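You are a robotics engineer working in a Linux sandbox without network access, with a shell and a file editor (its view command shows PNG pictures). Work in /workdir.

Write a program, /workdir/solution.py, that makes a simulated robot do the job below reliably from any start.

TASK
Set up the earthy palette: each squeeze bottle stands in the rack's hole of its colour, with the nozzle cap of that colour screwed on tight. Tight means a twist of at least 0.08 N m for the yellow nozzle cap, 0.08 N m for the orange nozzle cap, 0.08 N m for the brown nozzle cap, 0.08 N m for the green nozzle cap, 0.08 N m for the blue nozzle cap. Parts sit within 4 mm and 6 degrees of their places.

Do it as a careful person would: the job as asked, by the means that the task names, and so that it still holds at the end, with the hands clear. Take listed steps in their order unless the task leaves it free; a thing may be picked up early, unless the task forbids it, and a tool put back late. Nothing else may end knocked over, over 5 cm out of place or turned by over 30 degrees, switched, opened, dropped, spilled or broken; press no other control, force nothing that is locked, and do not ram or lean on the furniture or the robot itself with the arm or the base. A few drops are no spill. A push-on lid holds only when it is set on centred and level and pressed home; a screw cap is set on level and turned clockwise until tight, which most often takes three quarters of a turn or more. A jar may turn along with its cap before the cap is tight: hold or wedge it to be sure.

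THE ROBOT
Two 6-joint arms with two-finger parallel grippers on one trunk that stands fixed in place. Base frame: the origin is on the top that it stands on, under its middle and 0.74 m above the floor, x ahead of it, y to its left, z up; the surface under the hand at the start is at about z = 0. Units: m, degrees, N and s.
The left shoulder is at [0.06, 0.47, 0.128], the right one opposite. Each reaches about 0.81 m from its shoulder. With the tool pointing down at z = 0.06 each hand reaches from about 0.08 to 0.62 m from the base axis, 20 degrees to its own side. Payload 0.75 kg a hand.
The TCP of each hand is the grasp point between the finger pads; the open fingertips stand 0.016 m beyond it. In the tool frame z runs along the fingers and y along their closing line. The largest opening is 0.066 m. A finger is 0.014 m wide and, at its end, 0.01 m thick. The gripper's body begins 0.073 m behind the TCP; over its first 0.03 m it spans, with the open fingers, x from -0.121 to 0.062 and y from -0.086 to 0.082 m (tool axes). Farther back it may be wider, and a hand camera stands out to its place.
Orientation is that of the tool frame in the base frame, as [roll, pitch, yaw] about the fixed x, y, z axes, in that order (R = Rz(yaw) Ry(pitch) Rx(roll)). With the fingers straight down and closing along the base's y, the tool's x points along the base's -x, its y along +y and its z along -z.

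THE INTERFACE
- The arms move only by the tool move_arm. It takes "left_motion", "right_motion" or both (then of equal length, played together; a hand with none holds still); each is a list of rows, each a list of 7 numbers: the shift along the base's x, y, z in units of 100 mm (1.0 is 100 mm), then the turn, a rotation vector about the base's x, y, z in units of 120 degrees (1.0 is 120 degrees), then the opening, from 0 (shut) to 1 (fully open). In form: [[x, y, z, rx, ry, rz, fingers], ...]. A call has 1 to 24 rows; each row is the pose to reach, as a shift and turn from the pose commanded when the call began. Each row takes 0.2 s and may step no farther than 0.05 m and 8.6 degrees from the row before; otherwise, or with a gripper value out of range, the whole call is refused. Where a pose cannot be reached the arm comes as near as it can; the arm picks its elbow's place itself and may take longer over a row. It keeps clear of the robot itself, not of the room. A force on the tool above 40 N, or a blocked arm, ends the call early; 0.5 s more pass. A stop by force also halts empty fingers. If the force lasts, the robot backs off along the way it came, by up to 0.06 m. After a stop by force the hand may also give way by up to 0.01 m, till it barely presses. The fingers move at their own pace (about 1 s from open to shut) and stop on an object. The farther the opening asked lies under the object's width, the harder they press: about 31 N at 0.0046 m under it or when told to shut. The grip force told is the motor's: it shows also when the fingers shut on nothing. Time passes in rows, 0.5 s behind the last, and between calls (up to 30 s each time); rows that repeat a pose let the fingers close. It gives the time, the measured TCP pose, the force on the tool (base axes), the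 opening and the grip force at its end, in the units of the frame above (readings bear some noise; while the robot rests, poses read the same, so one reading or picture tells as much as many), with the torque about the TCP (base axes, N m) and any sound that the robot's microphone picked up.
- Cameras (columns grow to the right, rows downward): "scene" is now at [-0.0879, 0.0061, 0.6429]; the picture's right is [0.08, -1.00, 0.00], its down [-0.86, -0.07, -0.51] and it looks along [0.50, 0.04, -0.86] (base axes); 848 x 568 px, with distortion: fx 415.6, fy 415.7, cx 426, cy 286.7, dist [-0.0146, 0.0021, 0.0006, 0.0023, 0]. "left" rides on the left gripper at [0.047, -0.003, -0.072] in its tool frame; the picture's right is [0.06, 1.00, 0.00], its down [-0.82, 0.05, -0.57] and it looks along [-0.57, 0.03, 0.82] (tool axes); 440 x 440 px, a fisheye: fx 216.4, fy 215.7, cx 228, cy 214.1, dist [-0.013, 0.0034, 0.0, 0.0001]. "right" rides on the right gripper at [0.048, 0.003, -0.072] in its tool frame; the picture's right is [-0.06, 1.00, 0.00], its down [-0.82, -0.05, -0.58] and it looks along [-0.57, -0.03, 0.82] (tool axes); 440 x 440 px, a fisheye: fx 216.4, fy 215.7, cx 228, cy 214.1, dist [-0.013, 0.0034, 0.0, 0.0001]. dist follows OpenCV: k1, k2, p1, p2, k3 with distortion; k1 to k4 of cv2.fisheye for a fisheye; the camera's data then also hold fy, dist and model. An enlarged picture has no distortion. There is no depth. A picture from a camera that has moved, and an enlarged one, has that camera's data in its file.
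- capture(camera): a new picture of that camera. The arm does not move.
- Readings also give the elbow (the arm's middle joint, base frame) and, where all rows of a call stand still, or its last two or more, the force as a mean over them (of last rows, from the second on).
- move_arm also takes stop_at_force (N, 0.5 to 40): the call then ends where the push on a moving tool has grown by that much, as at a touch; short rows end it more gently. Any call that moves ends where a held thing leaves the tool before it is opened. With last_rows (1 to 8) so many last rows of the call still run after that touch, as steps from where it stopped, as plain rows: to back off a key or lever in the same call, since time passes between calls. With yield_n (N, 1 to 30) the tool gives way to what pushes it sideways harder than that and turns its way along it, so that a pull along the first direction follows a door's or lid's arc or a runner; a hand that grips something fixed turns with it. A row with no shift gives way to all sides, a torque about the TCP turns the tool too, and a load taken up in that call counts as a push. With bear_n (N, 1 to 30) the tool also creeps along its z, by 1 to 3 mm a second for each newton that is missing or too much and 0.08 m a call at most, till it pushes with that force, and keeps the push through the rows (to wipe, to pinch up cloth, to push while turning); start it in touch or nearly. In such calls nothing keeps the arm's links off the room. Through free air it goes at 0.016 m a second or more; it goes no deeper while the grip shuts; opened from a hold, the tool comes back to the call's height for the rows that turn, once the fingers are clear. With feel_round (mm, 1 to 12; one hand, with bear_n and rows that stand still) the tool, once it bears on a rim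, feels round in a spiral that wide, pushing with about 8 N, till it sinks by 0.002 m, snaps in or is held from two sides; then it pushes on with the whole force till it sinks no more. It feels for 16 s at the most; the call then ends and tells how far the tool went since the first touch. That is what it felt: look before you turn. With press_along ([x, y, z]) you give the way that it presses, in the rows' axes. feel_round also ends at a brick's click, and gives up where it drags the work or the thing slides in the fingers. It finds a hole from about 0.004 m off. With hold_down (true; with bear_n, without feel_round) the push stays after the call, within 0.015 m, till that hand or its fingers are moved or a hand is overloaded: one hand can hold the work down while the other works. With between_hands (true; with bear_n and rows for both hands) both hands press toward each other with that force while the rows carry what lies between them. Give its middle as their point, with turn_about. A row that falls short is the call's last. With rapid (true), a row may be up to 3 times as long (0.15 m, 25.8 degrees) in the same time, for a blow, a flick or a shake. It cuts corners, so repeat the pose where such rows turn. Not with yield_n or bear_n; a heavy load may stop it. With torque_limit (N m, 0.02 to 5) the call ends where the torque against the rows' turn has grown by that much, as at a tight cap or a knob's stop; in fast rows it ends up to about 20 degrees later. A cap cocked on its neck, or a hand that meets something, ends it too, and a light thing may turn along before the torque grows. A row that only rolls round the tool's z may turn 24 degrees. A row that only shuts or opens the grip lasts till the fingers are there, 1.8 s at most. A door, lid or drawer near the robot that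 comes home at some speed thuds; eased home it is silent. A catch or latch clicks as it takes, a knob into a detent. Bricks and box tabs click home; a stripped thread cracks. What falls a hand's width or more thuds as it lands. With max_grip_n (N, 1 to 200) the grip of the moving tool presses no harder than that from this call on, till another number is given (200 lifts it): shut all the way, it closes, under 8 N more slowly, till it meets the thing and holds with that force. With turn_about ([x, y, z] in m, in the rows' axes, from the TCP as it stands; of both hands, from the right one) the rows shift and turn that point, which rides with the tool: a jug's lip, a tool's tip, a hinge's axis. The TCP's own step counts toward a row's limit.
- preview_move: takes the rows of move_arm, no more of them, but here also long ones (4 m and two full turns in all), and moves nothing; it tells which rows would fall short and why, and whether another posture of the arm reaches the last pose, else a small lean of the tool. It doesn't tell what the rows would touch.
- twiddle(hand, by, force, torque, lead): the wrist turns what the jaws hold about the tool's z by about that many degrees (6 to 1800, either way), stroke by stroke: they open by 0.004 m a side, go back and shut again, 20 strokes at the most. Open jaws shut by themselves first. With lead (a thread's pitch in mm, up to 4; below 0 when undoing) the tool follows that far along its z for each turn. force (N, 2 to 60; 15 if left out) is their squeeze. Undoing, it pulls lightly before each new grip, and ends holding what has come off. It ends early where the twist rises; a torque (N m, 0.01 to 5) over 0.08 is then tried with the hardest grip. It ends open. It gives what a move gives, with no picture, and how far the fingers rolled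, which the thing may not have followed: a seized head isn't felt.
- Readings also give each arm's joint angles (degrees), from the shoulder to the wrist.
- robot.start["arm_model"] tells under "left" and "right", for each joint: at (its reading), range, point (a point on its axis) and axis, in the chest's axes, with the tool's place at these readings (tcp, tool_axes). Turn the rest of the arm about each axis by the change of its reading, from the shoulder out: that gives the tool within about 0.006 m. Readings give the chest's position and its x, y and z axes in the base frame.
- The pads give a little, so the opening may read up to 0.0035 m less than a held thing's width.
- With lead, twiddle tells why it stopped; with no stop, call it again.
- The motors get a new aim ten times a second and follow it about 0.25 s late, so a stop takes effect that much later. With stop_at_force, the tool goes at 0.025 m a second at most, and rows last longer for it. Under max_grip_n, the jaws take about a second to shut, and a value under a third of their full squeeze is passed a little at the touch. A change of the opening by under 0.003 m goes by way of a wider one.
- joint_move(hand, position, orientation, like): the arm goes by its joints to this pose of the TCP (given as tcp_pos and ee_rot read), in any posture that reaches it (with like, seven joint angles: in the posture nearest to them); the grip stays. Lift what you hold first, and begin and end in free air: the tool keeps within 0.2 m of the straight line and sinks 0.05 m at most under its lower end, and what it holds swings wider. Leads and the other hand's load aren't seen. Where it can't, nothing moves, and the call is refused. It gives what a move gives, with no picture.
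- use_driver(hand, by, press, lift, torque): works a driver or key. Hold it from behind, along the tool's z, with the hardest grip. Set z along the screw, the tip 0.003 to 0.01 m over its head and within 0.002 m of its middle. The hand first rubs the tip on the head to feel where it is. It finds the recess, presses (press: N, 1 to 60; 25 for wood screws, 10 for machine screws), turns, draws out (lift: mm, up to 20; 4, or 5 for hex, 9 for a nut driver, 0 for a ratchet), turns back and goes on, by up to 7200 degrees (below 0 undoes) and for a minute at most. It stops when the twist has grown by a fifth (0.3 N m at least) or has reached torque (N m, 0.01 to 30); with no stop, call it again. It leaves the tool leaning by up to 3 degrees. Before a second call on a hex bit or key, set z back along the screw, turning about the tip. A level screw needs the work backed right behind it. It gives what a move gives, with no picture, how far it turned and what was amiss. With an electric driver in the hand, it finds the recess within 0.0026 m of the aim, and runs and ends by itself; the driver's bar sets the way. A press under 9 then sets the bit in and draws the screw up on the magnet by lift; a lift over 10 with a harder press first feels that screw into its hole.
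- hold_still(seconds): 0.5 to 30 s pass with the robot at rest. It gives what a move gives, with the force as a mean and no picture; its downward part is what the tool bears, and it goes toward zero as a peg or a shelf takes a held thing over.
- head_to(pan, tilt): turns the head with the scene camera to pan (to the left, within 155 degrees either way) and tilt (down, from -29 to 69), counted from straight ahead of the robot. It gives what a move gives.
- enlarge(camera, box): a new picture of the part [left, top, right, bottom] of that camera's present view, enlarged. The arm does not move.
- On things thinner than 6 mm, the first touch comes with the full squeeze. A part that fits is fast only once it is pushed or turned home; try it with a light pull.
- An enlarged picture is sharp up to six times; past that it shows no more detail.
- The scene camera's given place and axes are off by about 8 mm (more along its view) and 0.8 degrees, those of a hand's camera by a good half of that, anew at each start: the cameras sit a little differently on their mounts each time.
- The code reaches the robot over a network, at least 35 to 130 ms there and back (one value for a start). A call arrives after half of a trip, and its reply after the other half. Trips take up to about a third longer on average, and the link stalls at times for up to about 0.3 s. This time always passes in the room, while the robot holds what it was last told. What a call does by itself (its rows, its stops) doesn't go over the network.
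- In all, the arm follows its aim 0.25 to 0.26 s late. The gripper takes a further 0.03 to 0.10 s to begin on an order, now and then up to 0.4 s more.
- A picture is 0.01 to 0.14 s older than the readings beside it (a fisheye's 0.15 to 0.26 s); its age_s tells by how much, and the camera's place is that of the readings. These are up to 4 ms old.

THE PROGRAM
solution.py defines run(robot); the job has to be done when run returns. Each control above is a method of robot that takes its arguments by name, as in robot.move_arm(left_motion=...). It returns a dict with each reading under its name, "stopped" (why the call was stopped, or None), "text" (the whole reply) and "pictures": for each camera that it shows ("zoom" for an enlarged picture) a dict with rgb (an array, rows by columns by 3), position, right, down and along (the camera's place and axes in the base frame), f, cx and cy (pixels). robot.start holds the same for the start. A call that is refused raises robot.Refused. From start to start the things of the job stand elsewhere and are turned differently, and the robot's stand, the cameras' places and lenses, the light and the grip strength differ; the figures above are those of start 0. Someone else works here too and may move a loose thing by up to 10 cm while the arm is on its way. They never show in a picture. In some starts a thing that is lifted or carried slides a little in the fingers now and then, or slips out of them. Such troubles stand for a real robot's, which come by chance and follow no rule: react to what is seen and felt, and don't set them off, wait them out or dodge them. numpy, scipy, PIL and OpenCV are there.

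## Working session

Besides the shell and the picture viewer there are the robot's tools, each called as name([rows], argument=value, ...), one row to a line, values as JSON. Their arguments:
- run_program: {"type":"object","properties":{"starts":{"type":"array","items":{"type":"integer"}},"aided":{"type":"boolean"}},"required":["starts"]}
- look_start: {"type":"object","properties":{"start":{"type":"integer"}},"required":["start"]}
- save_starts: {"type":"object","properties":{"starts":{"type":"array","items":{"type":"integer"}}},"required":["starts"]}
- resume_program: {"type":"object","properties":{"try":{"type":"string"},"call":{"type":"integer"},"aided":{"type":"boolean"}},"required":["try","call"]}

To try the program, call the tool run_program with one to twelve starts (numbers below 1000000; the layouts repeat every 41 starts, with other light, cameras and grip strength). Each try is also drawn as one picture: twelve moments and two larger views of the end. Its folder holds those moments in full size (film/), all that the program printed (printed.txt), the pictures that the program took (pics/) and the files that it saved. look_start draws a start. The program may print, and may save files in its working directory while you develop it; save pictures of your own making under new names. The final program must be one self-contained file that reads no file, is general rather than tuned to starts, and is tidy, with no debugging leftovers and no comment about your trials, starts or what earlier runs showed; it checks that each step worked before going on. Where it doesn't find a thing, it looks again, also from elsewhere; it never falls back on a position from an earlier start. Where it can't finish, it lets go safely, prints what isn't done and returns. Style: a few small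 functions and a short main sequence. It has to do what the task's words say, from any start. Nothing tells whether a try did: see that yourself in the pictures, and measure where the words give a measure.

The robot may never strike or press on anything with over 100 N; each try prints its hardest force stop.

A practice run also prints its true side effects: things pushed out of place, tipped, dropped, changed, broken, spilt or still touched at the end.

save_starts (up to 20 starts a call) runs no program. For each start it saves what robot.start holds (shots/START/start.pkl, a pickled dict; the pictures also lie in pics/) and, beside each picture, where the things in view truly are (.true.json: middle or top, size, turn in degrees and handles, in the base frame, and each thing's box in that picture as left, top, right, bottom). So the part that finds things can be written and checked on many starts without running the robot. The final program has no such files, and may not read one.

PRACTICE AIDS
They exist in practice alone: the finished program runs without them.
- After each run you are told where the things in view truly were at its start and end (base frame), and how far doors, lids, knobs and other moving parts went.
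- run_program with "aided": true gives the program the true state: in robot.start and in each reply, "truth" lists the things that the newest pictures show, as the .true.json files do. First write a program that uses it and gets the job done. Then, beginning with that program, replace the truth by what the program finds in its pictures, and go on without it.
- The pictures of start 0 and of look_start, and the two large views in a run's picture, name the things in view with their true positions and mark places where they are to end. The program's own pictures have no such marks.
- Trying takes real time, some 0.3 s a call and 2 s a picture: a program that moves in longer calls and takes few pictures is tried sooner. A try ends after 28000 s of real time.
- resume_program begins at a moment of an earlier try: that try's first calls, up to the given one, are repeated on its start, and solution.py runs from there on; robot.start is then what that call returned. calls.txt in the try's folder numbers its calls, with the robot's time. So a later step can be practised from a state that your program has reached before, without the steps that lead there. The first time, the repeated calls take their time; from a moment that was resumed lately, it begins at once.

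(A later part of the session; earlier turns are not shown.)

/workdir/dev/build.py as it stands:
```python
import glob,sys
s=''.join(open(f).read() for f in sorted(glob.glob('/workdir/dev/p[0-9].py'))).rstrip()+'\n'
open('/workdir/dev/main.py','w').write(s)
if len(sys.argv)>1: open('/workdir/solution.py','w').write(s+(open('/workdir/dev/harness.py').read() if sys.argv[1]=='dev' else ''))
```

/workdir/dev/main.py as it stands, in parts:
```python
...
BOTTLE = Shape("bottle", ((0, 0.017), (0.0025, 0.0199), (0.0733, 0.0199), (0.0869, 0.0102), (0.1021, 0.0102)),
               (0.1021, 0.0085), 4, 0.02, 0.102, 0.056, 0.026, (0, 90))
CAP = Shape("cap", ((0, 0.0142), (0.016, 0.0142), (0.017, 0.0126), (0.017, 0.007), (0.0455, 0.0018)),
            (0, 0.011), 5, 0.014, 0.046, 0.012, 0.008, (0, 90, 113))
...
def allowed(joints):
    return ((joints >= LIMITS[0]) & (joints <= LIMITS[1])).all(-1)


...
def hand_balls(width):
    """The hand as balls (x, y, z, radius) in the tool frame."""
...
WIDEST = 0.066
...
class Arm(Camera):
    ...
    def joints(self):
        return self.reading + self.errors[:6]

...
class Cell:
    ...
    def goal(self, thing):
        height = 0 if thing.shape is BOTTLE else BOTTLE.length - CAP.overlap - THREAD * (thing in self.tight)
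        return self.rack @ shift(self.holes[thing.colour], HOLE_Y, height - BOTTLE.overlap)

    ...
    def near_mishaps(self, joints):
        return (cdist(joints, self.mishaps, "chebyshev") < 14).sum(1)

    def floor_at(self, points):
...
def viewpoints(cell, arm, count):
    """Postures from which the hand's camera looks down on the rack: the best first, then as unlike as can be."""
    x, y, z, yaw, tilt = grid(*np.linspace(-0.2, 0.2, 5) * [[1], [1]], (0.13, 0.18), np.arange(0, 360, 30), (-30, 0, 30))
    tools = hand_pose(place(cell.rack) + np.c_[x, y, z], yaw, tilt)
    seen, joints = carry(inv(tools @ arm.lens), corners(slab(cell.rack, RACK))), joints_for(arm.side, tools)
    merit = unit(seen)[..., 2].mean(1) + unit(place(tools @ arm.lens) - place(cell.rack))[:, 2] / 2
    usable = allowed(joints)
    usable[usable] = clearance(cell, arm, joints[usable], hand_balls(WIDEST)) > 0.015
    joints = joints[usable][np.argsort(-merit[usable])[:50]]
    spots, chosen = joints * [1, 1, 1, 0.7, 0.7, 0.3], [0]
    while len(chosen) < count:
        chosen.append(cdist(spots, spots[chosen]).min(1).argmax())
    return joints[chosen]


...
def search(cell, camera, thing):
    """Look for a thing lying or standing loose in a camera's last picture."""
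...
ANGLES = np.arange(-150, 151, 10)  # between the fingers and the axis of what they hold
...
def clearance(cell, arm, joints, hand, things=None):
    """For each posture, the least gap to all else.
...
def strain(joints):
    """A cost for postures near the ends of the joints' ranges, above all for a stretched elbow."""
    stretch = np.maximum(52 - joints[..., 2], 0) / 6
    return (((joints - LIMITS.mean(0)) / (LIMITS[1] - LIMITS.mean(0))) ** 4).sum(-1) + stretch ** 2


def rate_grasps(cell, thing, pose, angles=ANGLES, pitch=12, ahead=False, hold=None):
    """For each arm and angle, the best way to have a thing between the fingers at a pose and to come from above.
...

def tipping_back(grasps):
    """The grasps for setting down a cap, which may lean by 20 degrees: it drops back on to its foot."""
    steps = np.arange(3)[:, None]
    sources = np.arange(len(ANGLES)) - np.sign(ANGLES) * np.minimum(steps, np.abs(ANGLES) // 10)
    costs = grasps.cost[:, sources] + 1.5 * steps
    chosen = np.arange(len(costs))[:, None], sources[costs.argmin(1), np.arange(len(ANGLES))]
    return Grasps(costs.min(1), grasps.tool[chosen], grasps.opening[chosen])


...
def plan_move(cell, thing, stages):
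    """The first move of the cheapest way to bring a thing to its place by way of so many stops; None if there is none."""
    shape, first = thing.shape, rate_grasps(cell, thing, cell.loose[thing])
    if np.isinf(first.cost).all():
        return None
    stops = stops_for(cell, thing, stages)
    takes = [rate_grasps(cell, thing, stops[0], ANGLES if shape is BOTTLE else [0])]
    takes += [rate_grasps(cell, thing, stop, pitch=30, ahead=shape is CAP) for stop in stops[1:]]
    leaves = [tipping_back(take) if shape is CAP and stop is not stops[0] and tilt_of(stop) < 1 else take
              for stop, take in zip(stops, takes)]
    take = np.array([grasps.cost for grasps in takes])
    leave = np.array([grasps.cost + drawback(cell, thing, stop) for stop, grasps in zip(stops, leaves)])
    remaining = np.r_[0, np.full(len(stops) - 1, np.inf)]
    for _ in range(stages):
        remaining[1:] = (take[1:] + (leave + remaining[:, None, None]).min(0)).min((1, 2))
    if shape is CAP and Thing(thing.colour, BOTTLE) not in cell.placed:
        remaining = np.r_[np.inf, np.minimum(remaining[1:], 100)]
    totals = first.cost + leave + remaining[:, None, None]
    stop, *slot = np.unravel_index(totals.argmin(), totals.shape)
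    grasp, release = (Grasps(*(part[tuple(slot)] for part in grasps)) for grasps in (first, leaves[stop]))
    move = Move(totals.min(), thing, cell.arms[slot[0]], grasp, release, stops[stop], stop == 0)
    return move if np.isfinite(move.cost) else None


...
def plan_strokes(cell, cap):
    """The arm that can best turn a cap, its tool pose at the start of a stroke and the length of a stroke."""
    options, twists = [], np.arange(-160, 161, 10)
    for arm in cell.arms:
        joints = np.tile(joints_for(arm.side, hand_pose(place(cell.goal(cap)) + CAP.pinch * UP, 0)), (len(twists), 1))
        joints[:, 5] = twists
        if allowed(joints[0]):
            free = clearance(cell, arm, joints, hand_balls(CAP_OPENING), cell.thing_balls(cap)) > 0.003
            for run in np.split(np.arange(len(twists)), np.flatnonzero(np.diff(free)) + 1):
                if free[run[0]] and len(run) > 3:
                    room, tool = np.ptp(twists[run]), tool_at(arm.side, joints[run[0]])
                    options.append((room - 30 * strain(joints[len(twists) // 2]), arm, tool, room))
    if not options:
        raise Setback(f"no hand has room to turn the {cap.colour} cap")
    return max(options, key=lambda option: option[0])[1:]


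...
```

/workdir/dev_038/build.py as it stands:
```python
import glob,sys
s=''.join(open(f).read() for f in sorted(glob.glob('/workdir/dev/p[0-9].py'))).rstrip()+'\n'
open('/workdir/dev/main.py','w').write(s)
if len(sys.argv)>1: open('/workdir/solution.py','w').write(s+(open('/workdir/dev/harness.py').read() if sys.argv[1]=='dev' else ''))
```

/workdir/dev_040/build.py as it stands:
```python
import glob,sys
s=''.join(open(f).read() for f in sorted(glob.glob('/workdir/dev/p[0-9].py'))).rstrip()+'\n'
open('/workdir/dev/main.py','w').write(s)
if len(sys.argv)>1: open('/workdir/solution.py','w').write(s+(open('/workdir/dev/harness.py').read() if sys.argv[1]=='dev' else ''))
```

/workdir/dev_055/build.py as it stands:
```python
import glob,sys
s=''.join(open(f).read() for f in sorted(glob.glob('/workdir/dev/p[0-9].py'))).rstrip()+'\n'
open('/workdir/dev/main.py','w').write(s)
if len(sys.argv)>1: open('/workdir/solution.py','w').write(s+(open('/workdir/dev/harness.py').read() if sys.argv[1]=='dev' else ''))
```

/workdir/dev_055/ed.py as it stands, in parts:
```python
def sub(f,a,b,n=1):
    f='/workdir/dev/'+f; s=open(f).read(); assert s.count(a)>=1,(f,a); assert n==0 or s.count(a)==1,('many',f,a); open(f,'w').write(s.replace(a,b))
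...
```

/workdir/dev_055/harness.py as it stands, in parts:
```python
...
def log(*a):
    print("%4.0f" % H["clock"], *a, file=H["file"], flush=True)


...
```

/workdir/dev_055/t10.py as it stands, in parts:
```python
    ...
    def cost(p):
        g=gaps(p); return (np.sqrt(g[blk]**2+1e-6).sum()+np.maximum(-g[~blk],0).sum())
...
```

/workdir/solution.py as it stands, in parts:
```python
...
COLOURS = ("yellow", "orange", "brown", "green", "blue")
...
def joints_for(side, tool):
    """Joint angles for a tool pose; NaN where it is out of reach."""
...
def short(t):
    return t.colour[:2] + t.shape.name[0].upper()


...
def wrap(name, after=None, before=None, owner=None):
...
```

run_program(starts=[613,636,644,591,588,623], aided=true)

```text
start 613: the program ran to its end; ended at 1076 s after 621 calls; force stops 0; side effects: none; picture: runs/056_start613/film.png
truly, at the start (base frame, m): paint bottle rack middle [0.352, 0.048, 0.031], turned -90.0 degrees; yellow squeeze bottle middle [0.429, 0.345, 0.065], turned 61.0 degrees; orange squeeze bottle middle [0.15, 0.306, 0.02], turned -87.0 degrees; brown squeeze bottle middle [0.459, 0.022, 0.065], turned 163.0 degrees; green squeeze bottle middle [0.206, 0.234, 0.065], turned 89.0 degrees; blue squeeze bottle middle [0.462, 0.257, 0.065], turned 34.0 degrees; yellow nozzle cap middle [0.272, -0.265, 0.037], turned -109.0 degrees; orange nozzle cap middle [0.545, -0.232, 0.023], turned 159.0 degrees; brown nozzle cap middle [0.205, -0.036, 0.037], turned 132.0 degrees; green nozzle cap middle [0.495, 0.079, 0.037], turned -167.0 degrees; blue nozzle cap middle [0.367, -0.36, 0.023], turned 78.0 degrees; bottle work board middle [0.359, 0.048, 0.007], turned -90.0 degrees; palette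 leaflet middle [0.637, 0.051, 0.133], turned -90.0 degrees
truly, at the end (base frame, m): paint bottle rack middle [0.353, 0.048, 0.031], turned -90.0 degrees; yellow squeeze bottle middle [0.359, 0.177, 0.073], turned -81.0 degrees; orange squeeze bottle middle [0.359, 0.113, 0.073], turned 48.0 degrees; brown squeeze bottle middle [0.361, 0.049, 0.073], turned 108.0 degrees; green squeeze bottle middle [0.36, -0.017, 0.073], turned 115.0 degrees; blue squeeze bottle middle [0.36, -0.081, 0.073], turned 80.0 degrees; yellow nozzle cap middle [0.359, 0.177, 0.133], turned -179.0 degrees; orange nozzle cap middle [0.359, 0.113, 0.133], turned -133.0 degrees; brown nozzle cap middle [0.361, 0.049, 0.133], turned 113.0 degrees; green nozzle cap middle [0.36, -0.017, 0.133], turned 50.0 degrees; blue nozzle cap middle [0.36, -0.081, 0.133], turned 35.0 degrees; bottle work board middle [0.359, 0.048, 0.007], turned -90.0 degrees
Setback: injected
Setback: injected
Setback: injected
Setback: something is in the way of the right hand
Done.

start 636: the program ran to its end; ended at 1459 s after 827 calls; force stops 10, the hardest at 40 N; side effects: none; picture: runs/056_start636/film.png
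truly, at the start (base frame, m): paint bottle rack middle [0.354, 0.006, 0.031], turned 93.0 degrees; yellow squeeze bottle middle [0.383, 0.247, 0.065], turned 119.0 degrees; orange squeeze bottle middle [0.331, 0.327, 0.065], turned -70.0 degrees; brown squeeze bottle middle [0.211, 0.161, 0.065], turned 113.0 degrees; green squeeze bottle middle [0.128, 0.215, 0.051], turned -22.0 degrees; blue squeeze bottle middle [0.067, 0.145, 0.02], turned 89.0 degrees; yellow nozzle cap middle [0.242, 0.064, 0.037], turned 144.0 degrees; orange nozzle cap middle [0.121, -0.218, 0.023], turned 103.0 degrees; brown nozzle cap middle [0.173, -0.303, 0.037], turned 175.0 degrees; green nozzle cap middle [0.419, -0.304, 0.037], turned -178.0 degrees; blue nozzle cap middle [0.223, -0.367, 0.037], turned 105.0 degrees; bottle work board middle [0.309, -0.002, 0.007], turned -90.0 degrees; palette leaflet middle [0.588, -0.023, 0.133], turned -90.0 degrees
truly, at the end (base frame, m): paint bottle rack middle [0.353, 0.006, 0.031], turned 93.0 degrees; yellow squeeze bottle middle [0.352, -0.123, 0.073], turned 12.0 degrees; orange squeeze bottle middle [0.349, -0.059, 0.073], turned -107.0 degrees; brown squeeze bottle middle [0.347, 0.007, 0.073], turned 148.0 degrees; green squeeze bottle middle [0.342, 0.07, 0.073], turned -127.0 degrees; blue squeeze bottle middle [0.339, 0.132, 0.073], turned 177.0 degrees; yellow nozzle cap middle [0.352, -0.123, 0.133], turned 13.0 degrees; orange nozzle cap middle [0.349, -0.059, 0.133], turned 125.0 degrees; brown nozzle cap middle [0.347, 0.007, 0.133], turned 13.0 degrees; green nozzle cap middle [0.342, 0.07, 0.133], turned 88.0 degrees; blue nozzle cap middle [0.339, 0.132, 0.133], turned 99.0 degrees
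Setback: injected
Setback: injected
Setback: injected
Setback: the right arm was stopped: stopped in row 2 (right hand): the force on the tool passed its limit at 40 N (the readings are from after the stop); the commanded pose is now the measured one
Setback: the right arm was stopped: stopped in row 2 (right hand): the force on the tool passed its limit at 40 N (the readings are from after the stop); the commanded pose is now the measured one
Setback: the right arm was stopped: stopped in row 2 (right hand): the force on the tool passed its limit at 40 N (the readings are from after the stop); the commanded pose is now the measured one
Setback: the right arm was stopped: stopped in row 6 (right hand): the force on the tool passed its limit at 40 N (the readings are from after the stop); the commanded pose is now the measured one
Setback: the right arm was stopped: stopped in row 4 (right hand): the force on the tool passed its limit at 40 N (the readings are from after the stop); the commanded pose is now the measured one
Setback: the right arm was stopped: stopped in row 3 (right hand): the force on the tool passed its limit at 40 N (the readings are from after the stop); the commanded pose is now the measured one
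Setback: the right arm was stopped: stopped in row 2 (right hand): the force on the tool passed its limit at 40 N (the readings are from after the stop); the commanded pose is now the measured one
Setback: the right arm was stopped: stopped in row 4 (right hand): the force on the tool passed its limit at 40 N (the readings are from after the stop); the commanded pose is now the measured one
Setback: the right arm was stopped: stopped in row 3 (right hand): the force on the tool passed its limit at 40 N (the readings are from after the stop); the commanded pose is now the measured one
Setback: the right arm was stopped: stopped in row 2 (right hand): the force on the tool passed its limit at 40 N (the readings are from after the stop); the commanded pose is now the measured one
Done.

start 644: the program ran to its end; ended at 1189 s after 674 calls; force stops 2, the hardest at 40 N; side effects: none; picture: runs/056_start644/film.png
truly, at the start (base frame, m): paint bottle rack middle [0.335, 0.01, 0.031], turned 83.0 degrees; yellow squeeze bottle middle [0.346, 0.358, 0.065], turned -88.0 degrees; orange squeeze bottle middle [0.478, 0.172, 0.065], turned -78.0 degrees; brown squeeze bottle middle [0.197, 0.167, 0.065], turned -73.0 degrees; green squeeze bottle middle [0.572, 0.448, 0.02], turned 92.0 degrees; blue squeeze bottle middle [0.327, 0.46, 0.051], turned -143.0 degrees; yellow nozzle cap middle [0.431, -0.129, 0.037], turned 55.0 degrees; orange nozzle cap middle [0.216, -0.131, 0.037], turned -112.0 degrees; brown nozzle cap middle [0.365, -0.314, 0.037], turned 88.0 degrees; green nozzle cap middle [0.467, -0.329, 0.037], turned -89.0 degrees; blue nozzle cap middle [0.494, -0.156, 0.037], turned 80.0 degrees; bottle work board middle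 [0.352, 0.02, 0.007], turned -89.0 degrees; palette leaflet middle [0.635, 0.022, 0.133], turned -89.0 degrees
truly, at the end (base frame, m): paint bottle rack middle [0.334, 0.01, 0.031], turned 83.0 degrees; yellow squeeze bottle middle [0.311, -0.117, 0.073], turned -106.0 degrees; orange squeeze bottle middle [0.319, -0.053, 0.073], turned -71.0 degrees; brown squeeze bottle middle [0.328, 0.012, 0.073], turned -48.0 degrees; green squeeze bottle middle [0.334, 0.076, 0.073], turned 159.0 degrees; blue squeeze bottle middle [0.342, 0.139, 0.073], turned -157.0 degrees; yellow nozzle cap middle [0.311, -0.117, 0.133], turned 51.0 degrees; orange nozzle cap middle [0.319, -0.053, 0.133], turned 135.0 degrees; brown nozzle cap middle [0.328, 0.012, 0.133], turned 104.0 degrees; green nozzle cap middle [0.334, 0.076, 0.133], turned -160.0 degrees; blue nozzle cap middle [0.342, 0.139, 0.133], turned -115.0 degrees
Setback: the right arm was stopped: stopped in row 3 (right hand): the force on the tool passed its limit at 40 N (the readings are from after the stop); the commanded pose is now the measured one
Setback: the right arm was stopped: stopped in row 7 (right hand): the force on the tool passed its limit at 40 N (the readings are from after the stop); the commanded pose is now the measured one
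Setback: injected
Setback: injected
Setback: injected
Setback: the green cap is no longer there
Done.

start 591: the program ran to its end; ended at 1441 s after 753 calls; force stops 0; side effects: none; picture: runs/056_start591/film.png
truly, at the start (base frame, m): paint bottle rack middle [0.302, -0.002, 0.031], turned -90.0 degrees; yellow squeeze bottle middle [0.178, 0.297, 0.065], turned 43.0 degrees; orange squeeze bottle middle [0.114, 0.16, 0.051], turned 42.0 degrees; brown squeeze bottle middle [0.434, 0.392, 0.051], turned 166.0 degrees; green squeeze bottle middle [0.198, 0.443, 0.02], turned -22.0 degrees; blue squeeze bottle middle [0.414, -0.019, 0.065], turned -99.0 degrees; yellow nozzle cap middle [0.188, -0.185, 0.037], turned 74.0 degrees; orange nozzle cap middle [0.375, -0.091, 0.037], turned 114.0 degrees; brown nozzle cap middle [0.105, -0.063, 0.011], turned 102.0 degrees; green nozzle cap middle [0.515, -0.353, 0.011], turned -69.0 degrees; blue nozzle cap middle [0.414, -0.336, 0.037], turned 102.0 degrees; bottle work board middle [0.309, -0.002, 0.007], turned -90.0 degrees; palette leaflet middle [0.582, 0.006, 0.133], turned -90.0 degrees
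truly, at the end (base frame, m): paint bottle rack middle [0.302, -0.002, 0.031], turned -90.0 degrees; yellow squeeze bottle middle [0.31, 0.125, 0.073], turned 12.0 degrees; orange squeeze bottle middle [0.31, 0.062, 0.073], turned 25.0 degrees; brown squeeze bottle middle [0.309, -0.003, 0.073], turned 120.0 degrees; green squeeze bottle middle [0.309, -0.066, 0.073], turned -157.0 degrees; blue squeeze bottle middle [0.31, -0.129, 0.073], turned -123.0 degrees; yellow nozzle cap middle [0.31, 0.125, 0.133], turned -137.0 degrees; orange nozzle cap middle [0.31, 0.062, 0.133], turned 32.0 degrees; brown nozzle cap middle [0.309, -0.003, 0.133], turned -153.0 degrees; green nozzle cap middle [0.309, -0.066, 0.133], turned 152.0 degrees; blue nozzle cap middle [0.31, -0.129, 0.133], turned 95.0 degrees
Setback: injected
Setback: injected
Setback: injected
Setback: injected
Setback: injected
Setback: injected
Setback: injected
Done.

start 588: the program ran to its end; ended at 1563 s after 830 calls; force stops 0; side effects: none; picture: runs/056_start588/film.png
truly, at the start (base frame, m): paint bottle rack middle [0.34, 0.142, 0.031], turned -75.0 degrees; yellow squeeze bottle middle [0.398, 0.485, 0.02], turned 179.0 degrees; orange squeeze bottle middle [0.315, 0.364, 0.065], turned -173.0 degrees; brown squeeze bottle middle [0.465, 0.192, 0.065], turned -67.0 degrees; green squeeze bottle middle [0.172, 0.196, 0.051], turned -172.0 degrees; blue squeeze bottle middle [0.27, 0.496, 0.02], turned 1.0 degrees; yellow nozzle cap middle [0.425, -0.067, 0.037], turned 92.0 degrees; orange nozzle cap middle [0.218, -0.06, 0.037], turned -68.0 degrees; brown nozzle cap middle [0.348, -0.382, 0.011], turned 74.0 degrees; green nozzle cap middle [0.412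, -0.372, 0.011], turned -164.0 degrees; blue nozzle cap middle [0.311, -0.371, 0.014], turned -1.0 degrees; bottle work board middle [0.359, 0.048, 0.007], turned -90.0 degrees; palette leaflet middle [0.627, 0.048, 0.133], turned -90.0 degrees
truly, at the end (base frame, m): paint bottle rack middle [0.338, 0.146, 0.031], turned -75.0 degrees; yellow squeeze bottle middle [0.311, 0.272, 0.073], turned -94.0 degrees; orange squeeze bottle middle [0.327, 0.21, 0.073], turned 152.0 degrees; brown squeeze bottle middle [0.344, 0.148, 0.073], turned -93.0 degrees; green squeeze bottle middle [0.36, 0.086, 0.073], turned -174.0 degrees; blue squeeze bottle middle [0.377, 0.024, 0.073], turned 74.0 degrees; yellow nozzle cap middle [0.311, 0.272, 0.133], turned 47.0 degrees; orange nozzle cap middle [0.327, 0.21, 0.133], turned -42.0 degrees; brown nozzle cap middle [0.344, 0.148, 0.133], turned 96.0 degrees; green nozzle cap middle [0.36, 0.086, 0.133], turned 65.0 degrees; blue nozzle cap middle [0.377, 0.024, 0.133], turned 165.0 degrees
Setback: injected
Setback: injected
Setback: injected
Setback: injected
Setback: injected
Setback: injected
Setback: the blue cap lies otherwise than expected
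Setback: injected
Setback: injected
Setback: injected
Done.

start 623: the program ran to its end; ended at 1431 s after 732 calls; force stops 0; side effects: none; picture: runs/056_start623/film.png
truly, at the start (base frame, m): paint bottle rack middle [0.295, 0.017, 0.031], turned 46.0 degrees; yellow squeeze bottle middle [0.122, 0.222, 0.02], turned -88.0 degrees; orange squeeze bottle middle [0.542, 0.329, 0.051], turned 76.0 degrees; brown squeeze bottle middle [0.436, 0.207, 0.065], turned 44.0 degrees; green squeeze bottle middle [0.273, 0.211, 0.065], turned 33.0 degrees; blue squeeze bottle middle [0.227, 0.361, 0.065], turned -163.0 degrees; yellow nozzle cap middle [0.264, -0.373, 0.011], turned -6.0 degrees; orange nozzle cap middle [0.484, -0.213, 0.037], turned 11.0 degrees; brown nozzle cap middle [0.152, -0.282, 0.011], turned -148.0 degrees; green nozzle cap middle [0.537, -0.252, 0.023], turned -115.0 degrees; blue nozzle cap middle [0.429, -0.31, 0.037], turned 91.0 degrees; bottle work board middle [0.359, 0.048, 0.007], turned -90.0 degrees; palette leaflet middle [0.627, 0.048, 0.133], turned -90.0 degrees
truly, at the end (base frame, m): paint bottle rack middle [0.295, 0.018, 0.031], turned 46.0 degrees; yellow squeeze bottle middle [0.201, -0.068, 0.073], turned -149.0 degrees; orange squeeze bottle middle [0.245, -0.022, 0.073], turned 57.0 degrees; brown squeeze bottle middle [0.29, 0.024, 0.073], turned 71.0 degrees; green squeeze bottle middle [0.333, 0.069, 0.073], turned 13.0 degrees; blue squeeze bottle middle [0.378, 0.115, 0.073], turned 116.0 degrees; yellow nozzle cap middle [0.201, -0.068, 0.133], turned -118.0 degrees; orange nozzle cap middle [0.245, -0.022, 0.133], turned 1.0 degrees; brown nozzle cap middle [0.29, 0.024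, 0.133], turned -165.0 degrees; green nozzle cap middle [0.333, 0.069, 0.133], turned -21.0 degrees; blue nozzle cap middle [0.378, 0.115, 0.133], turned 70.0 degrees
Setback: injected
Setback: injected
Setback: injected
Setback: injected
Setback: injected
Setback: injected
Setback: the brown cap lies otherwise than expected
Setback: injected
Done.
```

```bash
cd /workdir/runs; grep -h -E "RELEASE|FORCED|^ *[0-9]+ SET " 056_start*/log.txt | sed -E "s/'name': //; s/'size.*'yaw'/yaw/; s/, 'foot.*//" | cut -c1-150 | grep -A1 -E "RELEASE|FORCED" | grep -v "^--" | head -70; for s in 636 644; do echo == $s; grep -E "MOVE|TIGHTEN|SETBACK the" 056_start$s/log.txt | cut -c1-110; grep -B1 stopped 056_start$s/trace.txt | grep -v "^--" | cut -c1-135; done
```

```text
 168 RELEASE orB ('cost 1.0', array([430., 285.,  14.]), 'lean 0', 'tilt 0') cpu 0.9
 182 SET {'orange squeeze bottle', 'centre': [0.432, 0.286, 0.065], yaw: -172.0, 'tilt': 0
 316 RELEASE yeB ('cost 2.6', array([295., -90.,  14.]), 'lean 0', 'tilt 50') cpu 0.7
 334 SET {'yellow squeeze bottle', 'centre': [0.297, -0.087, 0.065], yaw: -74.0, 'tilt': 0
 404 RELEASE blB ('cost 2.4', array([430., 225.,  14.]), 'lean 0', 'tilt 48') cpu 1.0
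 404 FORCED PUT AWAY
 488 RELEASE orC ('cost 1.0', array([430., 345.,  14.]), 'lean 0', 'tilt 1') cpu 1.2
 501 SET {'orange nozzle cap', 'centre': [0.432, 0.345, 0.037], yaw: -9.0, 'tilt': 0
 734 RELEASE grC ('cost 3.2', array([271.2,  30. ,  33.4]), 'lean 113', 'tilt 53') cpu 6.9
 757 SET {'green nozzle cap', 'centre': [0.254, 0.03, 0.025], yaw: 118.0, 'tilt': 113
 942 RELEASE brC ('cost 1.2', array([ 451.2, -255. ,   33.4]), 'lean 113', 'tilt 15') cpu 4.4
 958 SET {'brown nozzle cap', 'centre': [0.434, -0.256, 0.025], yaw: -31.0, 'tilt': 113
1023 RELEASE blC ('cost 1.1', array([ 451.2, -390. ,   19.4]), 'lean 113', 'tilt 7') cpu 3.1
1037 SET {'blue nozzle cap', 'centre': [0.434, -0.39, 0.011], yaw: -95.0, 'tilt': 113
1134 RELEASE brC ('cost 2.1', array([286.2, -30. ,  33.4]), 'lean 113', 'tilt 42') cpu 5.3
1158 SET {'brown nozzle cap', 'centre': [0.268, -0.028, 0.025], yaw: -27.0, 'tilt': 113
1384 RELEASE blC ('cost 2.3', array([286.2, -30. ,  33.4]), 'lean 113', 'tilt 42') cpu 3.5
1406 SET {'blue nozzle cap', 'centre': [0.268, -0.03, 0.025], yaw: -95.0, 'tilt': 113
 156 RELEASE yeB ('cost 1.0', array([340., 240.,  14.]), 'lean 0', 'tilt 0') cpu 0.5
 169 SET {'yellow squeeze bottle', 'centre': [0.336, 0.241, 0.065], yaw: 54.0, 'tilt': 0
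 346 RELEASE grB ('cost 2.4', array([415.,  60.,  14.]), 'lean 0', 'tilt 48') cpu 0.7
 362 SET {'green squeeze bottle', 'centre': [0.411, 0.062, 0.065], yaw: -130.0, 'tilt': 0
 423 RELEASE blC ('cost 1.0', array([ 370., -255.,   14.]), 'lean 0', 'tilt 1') cpu 1.3
 423 FORCED PUT AWAY
 562 SET {'yellow nozzle cap', 'centre': [0.201, 0.0, 0.037], yaw: 163.0, 'tilt': 0
 836 RELEASE brC ('cost 1.0', array([481.2, 420. ,  19.4]), 'lean 113', 'tilt 4') cpu 5.7
 853 SET {'brown nozzle cap', 'centre': [0.454, 0.421, 0.011], yaw: 120.0, 'tilt': 113
 894 RELEASE grC ('cost 1.1', array([ 385. , -240. ,   33.4]), 'lean 113', 'tilt 3') cpu 3.2
 910 SET {'green nozzle cap', 'centre': [0.398, -0.225, 0.025], yaw: -29.0, 'tilt': 113
1000 RELEASE brC ('cost 2.1', array([226.2, 135. ,  33.4]), 'lean 113', 'tilt 42') cpu 3.4
1020 SET {'brown nozzle cap', 'centre': [0.201, 0.136, 0.025], yaw: 120.0, 'tilt': 113
1274 RELEASE grC ('cost 2.4', array([ 241.2, -225. ,   33.4]), 'lean 113', 'tilt 45') cpu 4.5
1297 SET {'green nozzle cap', 'centre': [0.219, -0.224, 0.025], yaw: 105.0, 'tilt': 113
 152 RELEASE yeB ('cost 1.0', array([385., 315.,  14.]), 'lean 0', 'tilt 2') cpu 0.8
 165 SET {'yellow squeeze bottle', 'centre': [0.385, 0.314, 0.065], yaw: 73.0, 'tilt': 0
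 347 RELEASE orB ('cost 1.6', array([415. , 264. ,  33.9]), 'lean 90', 'tilt 30') cpu 2.9
 364 SET {'orange squeeze bottle', 'centre': [0.422, 0.313, 0.034], yaw: 179.0, 'tilt': 90
 441 RELEASE blC ('cost 1.0', array([ 400., -405.,    0.]), 'lean 0', 'tilt 0') cpu 1.5
 441 FORCED PUT AWAY
 667 SET {'yellow nozzle cap', 'centre': [0.135, -0.002, 0.023], yaw: -97.0, 'tilt': 0
 166 RELEASE grB ('cost 1.0', array([340., 225.,  14.]), 'lean 0', 'tilt 0') cpu 0.5
 179 SET {'green squeeze bottle', 'centre': [0.339, 0.231, 0.065], yaw: 21.0, 'tilt': 0
 351 RELEASE yeB ('cost 1.8', array([355., 345.,  14.]), 'lean 0', 'tilt 39') cpu 1.3
 366 SET {'yellow squeeze bottle', 'centre': [0.353, 0.35, 0.065], yaw: -106.0, 'tilt': 0
 427 RELEASE orC ('cost 1.2', array([ 355., -195.,   14.]), 'lean 0', 'tilt 1') cpu 1.3
 441 SET {'orange nozzle cap', 'centre': [0.361, -0.19, 0.037], yaw: -1.0, 'tilt': 0
 858 RELEASE yeC ('cost 1.1', array([ 391.2, -390. ,   19.4]), 'lean 113', 'tilt 8') cpu 2.9
 873 SET {'yellow nozzle cap', 'centre': [0.378, -0.383, 0.011], yaw: -95.0, 'tilt': 113
 911 RELEASE brC ('cost 1.6', array([ 295. , -255. ,   33.4]), 'lean 113', 'tilt 27') cpu 4.6
 929 SET {'brown nozzle cap', 'centre': [0.284, -0.235, 0.025], yaw: 163.0, 'tilt': 113
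1014 RELEASE yeC ('cost 2.4', array([ 235. , -263.8,   33.4]), 'lean 113', 'tilt 42') cpu 3.6
1032 SET {'yellow nozzle cap', 'centre': [0.239, -0.272, 0.028], yaw: 1.0, 'tilt': 90
1266 RELEASE brC ('cost 7.9', array([ 445. , -112. ,   28.2]), 'lean 90', 'tilt 39') cpu 11.5
1291 SET {'brown nozzle cap', 'centre': [0.45, -0.126, 0.028], yaw: 0.0, 'tilt': 90
 153 RELEASE grB ('cost 1.0', array([415., 315.,  14.]), 'lean 0', 'tilt 0') cpu 1.0
 167 SET {'green squeeze bottle', 'centre': [0.415, 0.316, 0.065], yaw: 26.0, 'tilt': 0
 322 RELEASE blB ('cost 2.4', array([520., 270.,   0.]), 'lean 0', 'tilt 48') cpu 1.1
 322 FORCED PUT AWAY
 446 RELEASE orC ('cost 1.0', array([ 415., -420.,    0.]), 'lean 0', 'tilt 0') cpu 1.2
 459 SET {'orange nozzle cap', 'centre': [0.416, -0.419, 0.023], yaw: 127.0, 'tilt': 0
 983 RELEASE brC ('cost 1.0', array([ 325., -315.,   14.]), 'lean 0', 'tilt 0') cpu 1.1
 996 SET {'brown nozzle cap', 'centre': [0.329, -0.314, 0.037], yaw: -173.0, 'tilt': 0
1036 RELEASE brC ('cost 1.0', array([ 385., -225.,   14.]), 'lean 0', 'tilt 0') cpu 1.2
1050 SET {'brown nozzle cap', 'centre': [0.387, -0.224, 0.037], yaw: 127.0, 'tilt': 0
1088 RELEASE brC ('cost 1.0', array([ 280., -210.,   14.]), 'lean 0', 'tilt 1') cpu 1.3
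1102 SET {'brown nozzle cap', 'centre': [0.281, -0.21, 0.037], yaw: 175.0, 'tilt': 0
1149 RELEASE brC ('cost 1.1', array([ 205., -150.,   14.]), 'lean 0', 'tilt 1') cpu 1.6
1164 SET {'brown nozzle cap', 'centre': [0.209, -0.149, 0.037], yaw: -112.0, 'tilt': 0
1204 RELEASE brC ('cost 1.1', array([205., -45.,  14.]), 'lean 0', 'tilt 1') cpu 1.0
1219 SET {'brown nozzle cap', 'centre': [0.208, -0.043, 0.037], yaw: -88.0, 'tilt': 0
== 636
 114 MOVE grB left cost 2.3 home lean 0 tilts [0. 0.] real 182
 169 MOVE grB left cost 2.2 home lean 0 tilts [10. 10.] real 243
 205 MOVE brB left cost 2.7 home lean 0 tilts [10. 10.] real 297
 247 MOVE yeB left cost 5.9 home lean 0 tilts [40. 40.] real 361
 288 MOVE blB left cost 5.5 home lean 0 tilts [38.7 50. ] real 422
 338 MOVE blB left cost 4.9 home lean 0 tilts [40.9 50. ] real 488
 382 MOVE orB left cost 8.2 home lean 0 tilts [20. 20.] real 545
 424 MOVE orC right cost 3.1 home lean 0 tilts [0. 0.] real 599
 461 MOVE orC right cost 2.8 home lean 0 tilts [0. 0.] real 650
 496 TIGHTEN orC rel 128.0
 556 MOVE yeC right cost 8.3 home lean 0 tilts [0. 0.] real 771
 596 TIGHTEN yeC rel 359.0
 650 MOVE brC right cost 16.7 [ 385. -420.    0.] lean 0 tilts [10. 10.] real 905
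 685 MOVE grC right cost 4.8 [220.   0.  14.] lean 0 tilts [0. 0.] real 957
 725 MOVE grC left cost 2.6 home lean 0 tilts [0. 0.] real 1010
 759 TIGHTEN grC rel 145.0
 816 MOVE blC right cost 4.7 [220.   0.  14.] lean 0 tilts [0. 0.] real 1157
 854 MOVE blC left cost 2.3 home lean 0 tilts [0. 0.] real 1205
 889 TIGHTEN blC rel 78.0
 941 MOVE brC right cost 14.4 home lean 0 tilts [0. 0.] real 1331
 975 SETBACK the right arm was stopped: stopped in row 2 (right hand): the force on the tool passed its limit 
 998 MOVE brC right cost 14.4 home lean 0 tilts [0. 0.] real 1417
1029 SETBACK the right arm was stopped: stopped in row 2 (right hand): the force on the tool passed its limit 
1052 MOVE brC right cost 14.4 home lean 0 tilts [0. 0.] real 1499
1080 SETBACK the right arm was stopped: stopped in row 2 (right hand): the force on the tool passed its limit 
1082 SETBACK the right arm was stopped: stopped in row 6 (right hand): the force on the tool passed its limit 
1083 SETBACK the right arm was stopped: stopped in row 4 (right hand): the force on the tool passed its limit 
1104 MOVE brC right cost 14.4 home lean 0 tilts [0. 0.] real 1588
1142 SETBACK the right arm was stopped: stopped in row 3 (right hand): the force on the tool passed its limit 
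1167 MOVE brC right cost 14.5 home lean 0 tilts [0. 0.] real 1690
1197 SETBACK the right arm was stopped: stopped in row 2 (right hand): the force on the tool passed its limit 
1223 MOVE brC right cost 14.5 home lean 0 tilts [0. 0.] real 1781
1259 SETBACK the right arm was stopped: stopped in row 4 (right hand): the force on the tool passed its limit 
1285 MOVE brC right cost 14.6 home lean 0 tilts [0. 0.] real 1867
1316 SETBACK the right arm was stopped: stopped in row 3 (right hand): the force on the tool passed its limit 
1318 SETBACK the right arm was stopped: stopped in row 2 (right hand): the force on the tool passed its limit 
1350 MOVE brC right cost 14.6 home lean 0 tilts [0. 0.] real 1964
1398 TIGHTEN brC rel 144.0
548 974.2 r 1 [346.3   6.2 147.2] q [59.  45.9 33.9  0.  99.2  4.4] F [16.1, 26.5, 3.6] T [0.11, -0.14, -0.08] w 27.4 
549 975.4 r 2 [345.8   5.7 141. ] q [59.  45.5 35.9  0.1 97.9  4.4] F [-9.3, -15.5, -8.2] T [0.42, -0.14, 0.02] w 27.4 stopped in row 2
580 1027.7 r 2 [346.6   6.3 146.6] q [ 58.8  46.1  33.6   0.5  99.3 -19.4] F [10.1, 15.3, -0.6] T [0.34, -0.19, 0.03] w 27.2 
581 1029.1 r 2 [346.6   4.7 138.5] q [ 58.8  44.9  37.4   0.1  96.8 -19.7] F [12.2, 19.7, 7.6] T [-0.3, 0.29, 0.02] w 27.2 stopped in r
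611 1079.1 r 2 [349.5   8.5 146.9] q [58.9 46.8 32.4 -0.2 99.4 28.6] F [19.0, 32.9, 7.9] T [-0.29, 0.13, -0.05] w 26.9 
612 1080.0 r 2 [349.5   6.9 143.1] q [58.9 45.9 34.7 -0.4 97.9 28.6] F [-11.1, -18.5, -9.3] T [0.29, -0.29, 0.02] w 26.9 stopped in row
613 1081.7 r 6 [350.6   9.1 196.4] q [ 58.9  43.2  29.6  -0.3 100.   28.6] F [3.7, 7.5, 8.4] T [-0.34, 0.28, 0.03] w 26.9 stopped in ro
614 1083.0 r 6 [350.5   9.3 204.2] q [58.9 40.8 32.6 -0.3 97.5 28.6] F [-14.3, -25.3, -10.8] T [0.32, -0.13, 0.04] w 26.9 stopped in ro
645 1140.4 r 2 [346.9   5.4 148.8] q [ 58.6  46.7  32.1   0.7 100.7 -43.6] F [7.1, 10.3, 3.6] T [-0.38, 0.08, 0.0] w 27.2 
646 1141.8 r 3 [347.3   6.2 138.3] q [ 58.6  46.6  34.3   0.7  98.8 -43.6] F [-3.1, -5.3, -3.3] T [0.24, -0.1, -0.01] w 27.2 stopped in
674 1195.7 r 3 [344.8   5.5 190.7] q [ 59.1  42.7  31.6   0.  100.5  52.8] F [18.3, 30.3, 8.0] T [0.29, -0.26, 0.05] w 27.1 
675 1197.0 r 2 [342.6   5.7 194.3] q [ 59.4  41.9  32.3  -0.1 100.1  53. ] F [6.5, 12.3, 6.8] T [-0.32, 0.29, 0.01] w 27.1 stopped in r
707 1257.0 r 1 [348.5   5.6 147.6] q [ 58.7  46.   33.6   0.3  99.3 -67.7] F [-0.7, -2.8, 3.7] T [-0.37, 0.21, 0.05] w 27.0 
708 1258.6 r 4 [348.1   5.2 137.5] q [ 58.7  45.4  36.7   0.3  97.  -67.7] F [4.8, 6.4, 2.4] T [-0.15, 0.2, 0.03] w 27.0 stopped in row
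738 1314.2 r 4 [344.7   6.8 142.3] q [59.2 46.7 33.4  0.  99.7 76.7] F [-5.0, -9.4, -1.4] T [0.13, -0.19, -0.01] w 26.9 
739 1315.7 r 3 [344.9   6.4 142.2] q [59.2 46.1 34.6 -0.1 98.8 76.7] F [11.1, 17.8, 7.4] T [-0.3, 0.27, 0.04] w 26.9 stopped in row 3 (
740 1317.5 r 6 [344.5   6.2 211.8] q [59.2 39.2 34.1 -0.1 97.6 76.7] F [19.3, 31.0, 12.9] T [-0.38, 0.23, 0.04] w 26.9 
741 1318.4 r 14 [345.3   1.7 216.8] q [58.9 37.8 35.6 -0.3 97.2 76.4] F [-16.6, -26.4, -13.6] T [0.1, -0.07, 0.02] w 26.9 stopped in ro
== 644
  89 SETBACK the right arm was stopped: stopped in row 3 (right hand): the force on the tool passed its limit 
  92 SETBACK the right arm was stopped: stopped in row 7 (right hand): the force on the tool passed its limit 
 217 MOVE blB left cost 2.1 home lean 0 tilts [0. 0.] real 293
 264 MOVE blB left cost 2.0 home lean 0 tilts [0. 0.] real 353
 303 MOVE brB left cost 2.3 home lean 0 tilts [10. 10.] real 415
 345 MOVE yeB left cost 3.6 home lean 0 tilts [30. 30.] real 483
 389 MOVE orB left cost 7.0 home lean 0 tilts [20. 20.] real 545
 431 MOVE grB left cost 8.8 [378.9 233.9  33.9] lean 90 tilts [ 9.5 10. ] real 617
 487 MOVE grB left cost 7.5 [445. 345.  14.] lean 0 tilts [30. 60.] real 689
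 538 MOVE grB left cost 2.1 home lean 0 tilts [0. 0.] real 749
 573 MOVE yeC right cost 2.2 home lean 0 tilts [0. 0.] real 792
 609 MOVE yeC right cost 2.1 home lean 0 tilts [0. 0.] real 843
 641 TIGHTEN yeC rel 203.0
 695 MOVE orC right cost 2.5 home lean 0 tilts [0. 0.] real 966
 734 TIGHTEN orC rel 154.0
 789 MOVE brC right cost 14.4 home lean 0 tilts [0. 0.] real 1110
 831 TIGHTEN brC rel 211.0
 888 MOVE grC right cost 4.7 [130.   0.   0.] lean 0 tilts [0. 0.] real 1255
 898 SETBACK the green cap is no longer there
 905 MOVE blC right cost 4.7 [130.   0.   0.] lean 0 tilts [10. 10.] real 1285
 945 MOVE blC left cost 2.3 home lean 0 tilts [0. 0.] real 1337
 980 TIGHTEN blC rel 318.0
1056 MOVE grC right cost 4.7 [130.   0.   0.] lean 0 tilts [0. 0.] real 1501
1093 MOVE grC left cost 2.5 home lean 0 tilts [0. 0.] real 1553
1128 TIGHTEN grC rel 323.0
30 86.0 r 17 [331.9 102.2 186.1] q [ 59.2  44.9  33.6  17.7  76.4 150.8] F [-6.1, -8.4, -0.3] T [-0.33, 0.07, 0.08] w 66.2 
32 89.4 r 8 [334.1  89.7 193.9] q [ 58.3  41.3  38.7  18.3  75.2 149.2] F [-16.9, -27.2, -11.1] T [0.24, -0.05, -0.08] w 66.2 stopped i
33 91.9 r 7 [332.2  92.7 256.4] q [ 58.7  39.6  31.7  17.9  77.3 151.3] F [11.0, 18.0, 11.0] T [-0.23, 0.22, 0.15] w 66.2 stopped in ro
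```

```bash
cd /workdir/dev; cp -r /workdir/dev /workdir/dev_056; cat > e25.py <<'E'
from ed import *
sub('p7.py','''def tipping_back(grasps):''','''def rate_goal(cell, thing):
    """The grasps for a thing's place; a cap is slipped on from straight above unless that strains the arm."""
    if thing.shape is BOTTLE:
        return rate_grasps(cell, thing, cell.goal(thing))
    grasps = rate_grasps(cell, thing, cell.goal(thing), (-10, 0, 10))
    return grasps._replace(cost=grasps.cost + np.abs(ANGLES) / 5)


def tipping_back(grasps):''')
sub('p7.py','''    takes = [rate_grasps(cell, thing, stops[0], ANGLES if shape is BOTTLE else [0])]
    takes += [rate_grasps(cell, thing, stop, pitch=30, ahead=shape is CAP) for stop in stops[1:]]
''','''    takes = [rate_goal(cell, thing)] + [rate_grasps(cell, thing, stop, pitch=30, ahead=shape is CAP) for stop in stops[1:]]
''')
sub('p5.py','''        return (cdist(joints, self.mishaps, "chebyshev") < 14).sum(1)
''','''        """For each posture, how often something went wrong in one like it; with the wrist twisted otherwise, half."""
        gaps = np.abs(joints[:, None] - self.mishaps)
        return ((gaps[..., :5] < 14).all(-1) * np.where(gaps[..., 5] < 14, 1, 0.5)).sum(1)
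''')
sub('p5.py','''    usable = allowed(joints)
    usable[usable] = clearance(cell, arm, joints[usable], hand_balls(WIDEST)) > 0.015''','''    usable = allowed(joints) & (strain(joints) < 3.5)
    usable[usable] = clearance(cell, arm, joints[usable], hand_balls(WIDEST)) > 0.015''')
sub('p8.py','''                    options.append((room - 30 * strain(joints[len(twists) // 2]), arm, tool, room))
''','''                    cost = strain(joints[len(twists) // 2]) + 3 * cell.near_mishaps(joints[run]).max()
                    options.append((room - 30 * cost, arm, tool, room))
''')
E
python e25.py && python build.py dev && awk 'length>126{print FILENAME": "FNR": "length}' main.py; cd ../runs; python - <<'E'
import glob,re,collections
# cap set-on statistics by planned cost / tilt
st=collections.defaultdict(lambda:[0,0,0])
for f in sorted(glob.glob('0[45]*_start*/log.txt')):
    cur=None
    for l in open(f):
        m=re.search(r'MOVE (\w\wC) (\w+) cost ([\d.]+) home.*tilts \[(.*)\]',l)
        if m: cur=('far' if float(m.group(3))>6 else 'near'); n=0
        elif 'MOVE' in l or 'TIGHTEN' in l: cur=None
        elif cur and ' sink ' in l:
            n+=1; st[cur][1]+=1
            if 'True' in l: st[cur][0]+=1; st[cur][2]+=n==1
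print(dict(st),'(successes, taps, first-tap)')
E
cd ../dev; (OMP_NUM_THREADS=1 timeout 560 python t6.py 21 29 8 14 > t6_a.out 2>&1 & OMP_NUM_THREADS=1 timeout 560 python t6.py 0 1 3 4 5 17 > t6_b.out 2>&1; wait); cat t6_a.out t6_b.out | cut -c1-200; cat t6_new_a.out t6_new_b.out | grep -E "^(21|29|8|14|0|1|3|4|5|17) " | cut -c1-200
```

```text
{'near': [357, 371, 345], 'far': [74, 87, 64]} (successes, taps, first-tap)
21 47s far 0.546 13 blB_:6r orB:8 brC>:8 grC>:5 blC>:5  
29 48s far 0.532 13 grB_>L:9 grC>:5 blC>:5  
8 113s far 0.504 16 grC>:5 blC>:5 yeC_>L:13 yeC_>:11 brC_>L:19 brC_>:16  
14 101s far 0.552 16 yeC>:5 brC_>L:17r blC_>:14 brC_>:10 grC_>L:13 grC_>:10  
0 52s far 0.512 13 brB_>L:9 yeC>:5 orC>:5  
1 40s far 0.530 12 yeC>:5 orC>:5  
3 57s far 0.537 14 yeB_>L:7 brC_>:20r grC>:5 blC>:5  
4 67s far 0.490 14 brB_>L:9 blC>:5 yeC_>L:13 yeC_>:11  
5 46s far 0.502 13 blB>:4 yeC>:5 orC>:5  
17 101s far 0.530 17 grB_>:13r yeC>:5 orC>:7 brC_>L:15 brC_>:13 grC_>L:13 grC_>:11  
4 116s far 0.490 15 brB_>L:9 grC>:5 blC>:5 yeC_>L:13 yeC_>:10  
8 137s far 0.504 16 grC>:5 blC>:5 yeC_>L:17 yeC_>:11 brC_>L:22r brC_>:12  
17 114s far 0.530 17 grB_>:13r yeC>:5 orC>:7 brC_>L:25 brC_>:23 brC:14 grC_>L:13 grC_>:10  
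14 169s far 0.552 16 yeC>:5 brC_>L:17r blC_>:20 brC_>:10 blC:15 grC_>L:13 grC_>:11  
```

```bash
cd /workdir/dev; cat > scen3.py <<'E'


# ================================================================ FORCED TILT (development only)
MAX_SETBACKS = 20
real_goal = rate_goal


def rate_goal(cell, thing):
    g = real_goal(cell, thing)
    if thing.shape is CAP:
        want = 10 * (-1) ** COLOURS.index(thing.colour)
        g.cost[:] += 3.0 * (ANGLES == 0) - 2.0 * (ANGLES == want) - 1.0 * (ANGLES == -want)
    return g


wrap("fit_in", before=lambda cell, m: log("FIT", short(m.thing), m.arm.side, "angle %.0f" % np.degrees(np.arctan2(m.arm.hold[0, 2], -m.arm.hold[2, 2])), "elbow %.0f" % joints_for(m.arm.side, m.release.tool)[2]))
E
python build.py dev; cat scen3.py >> ../solution.py
```

```text
(no output)
```

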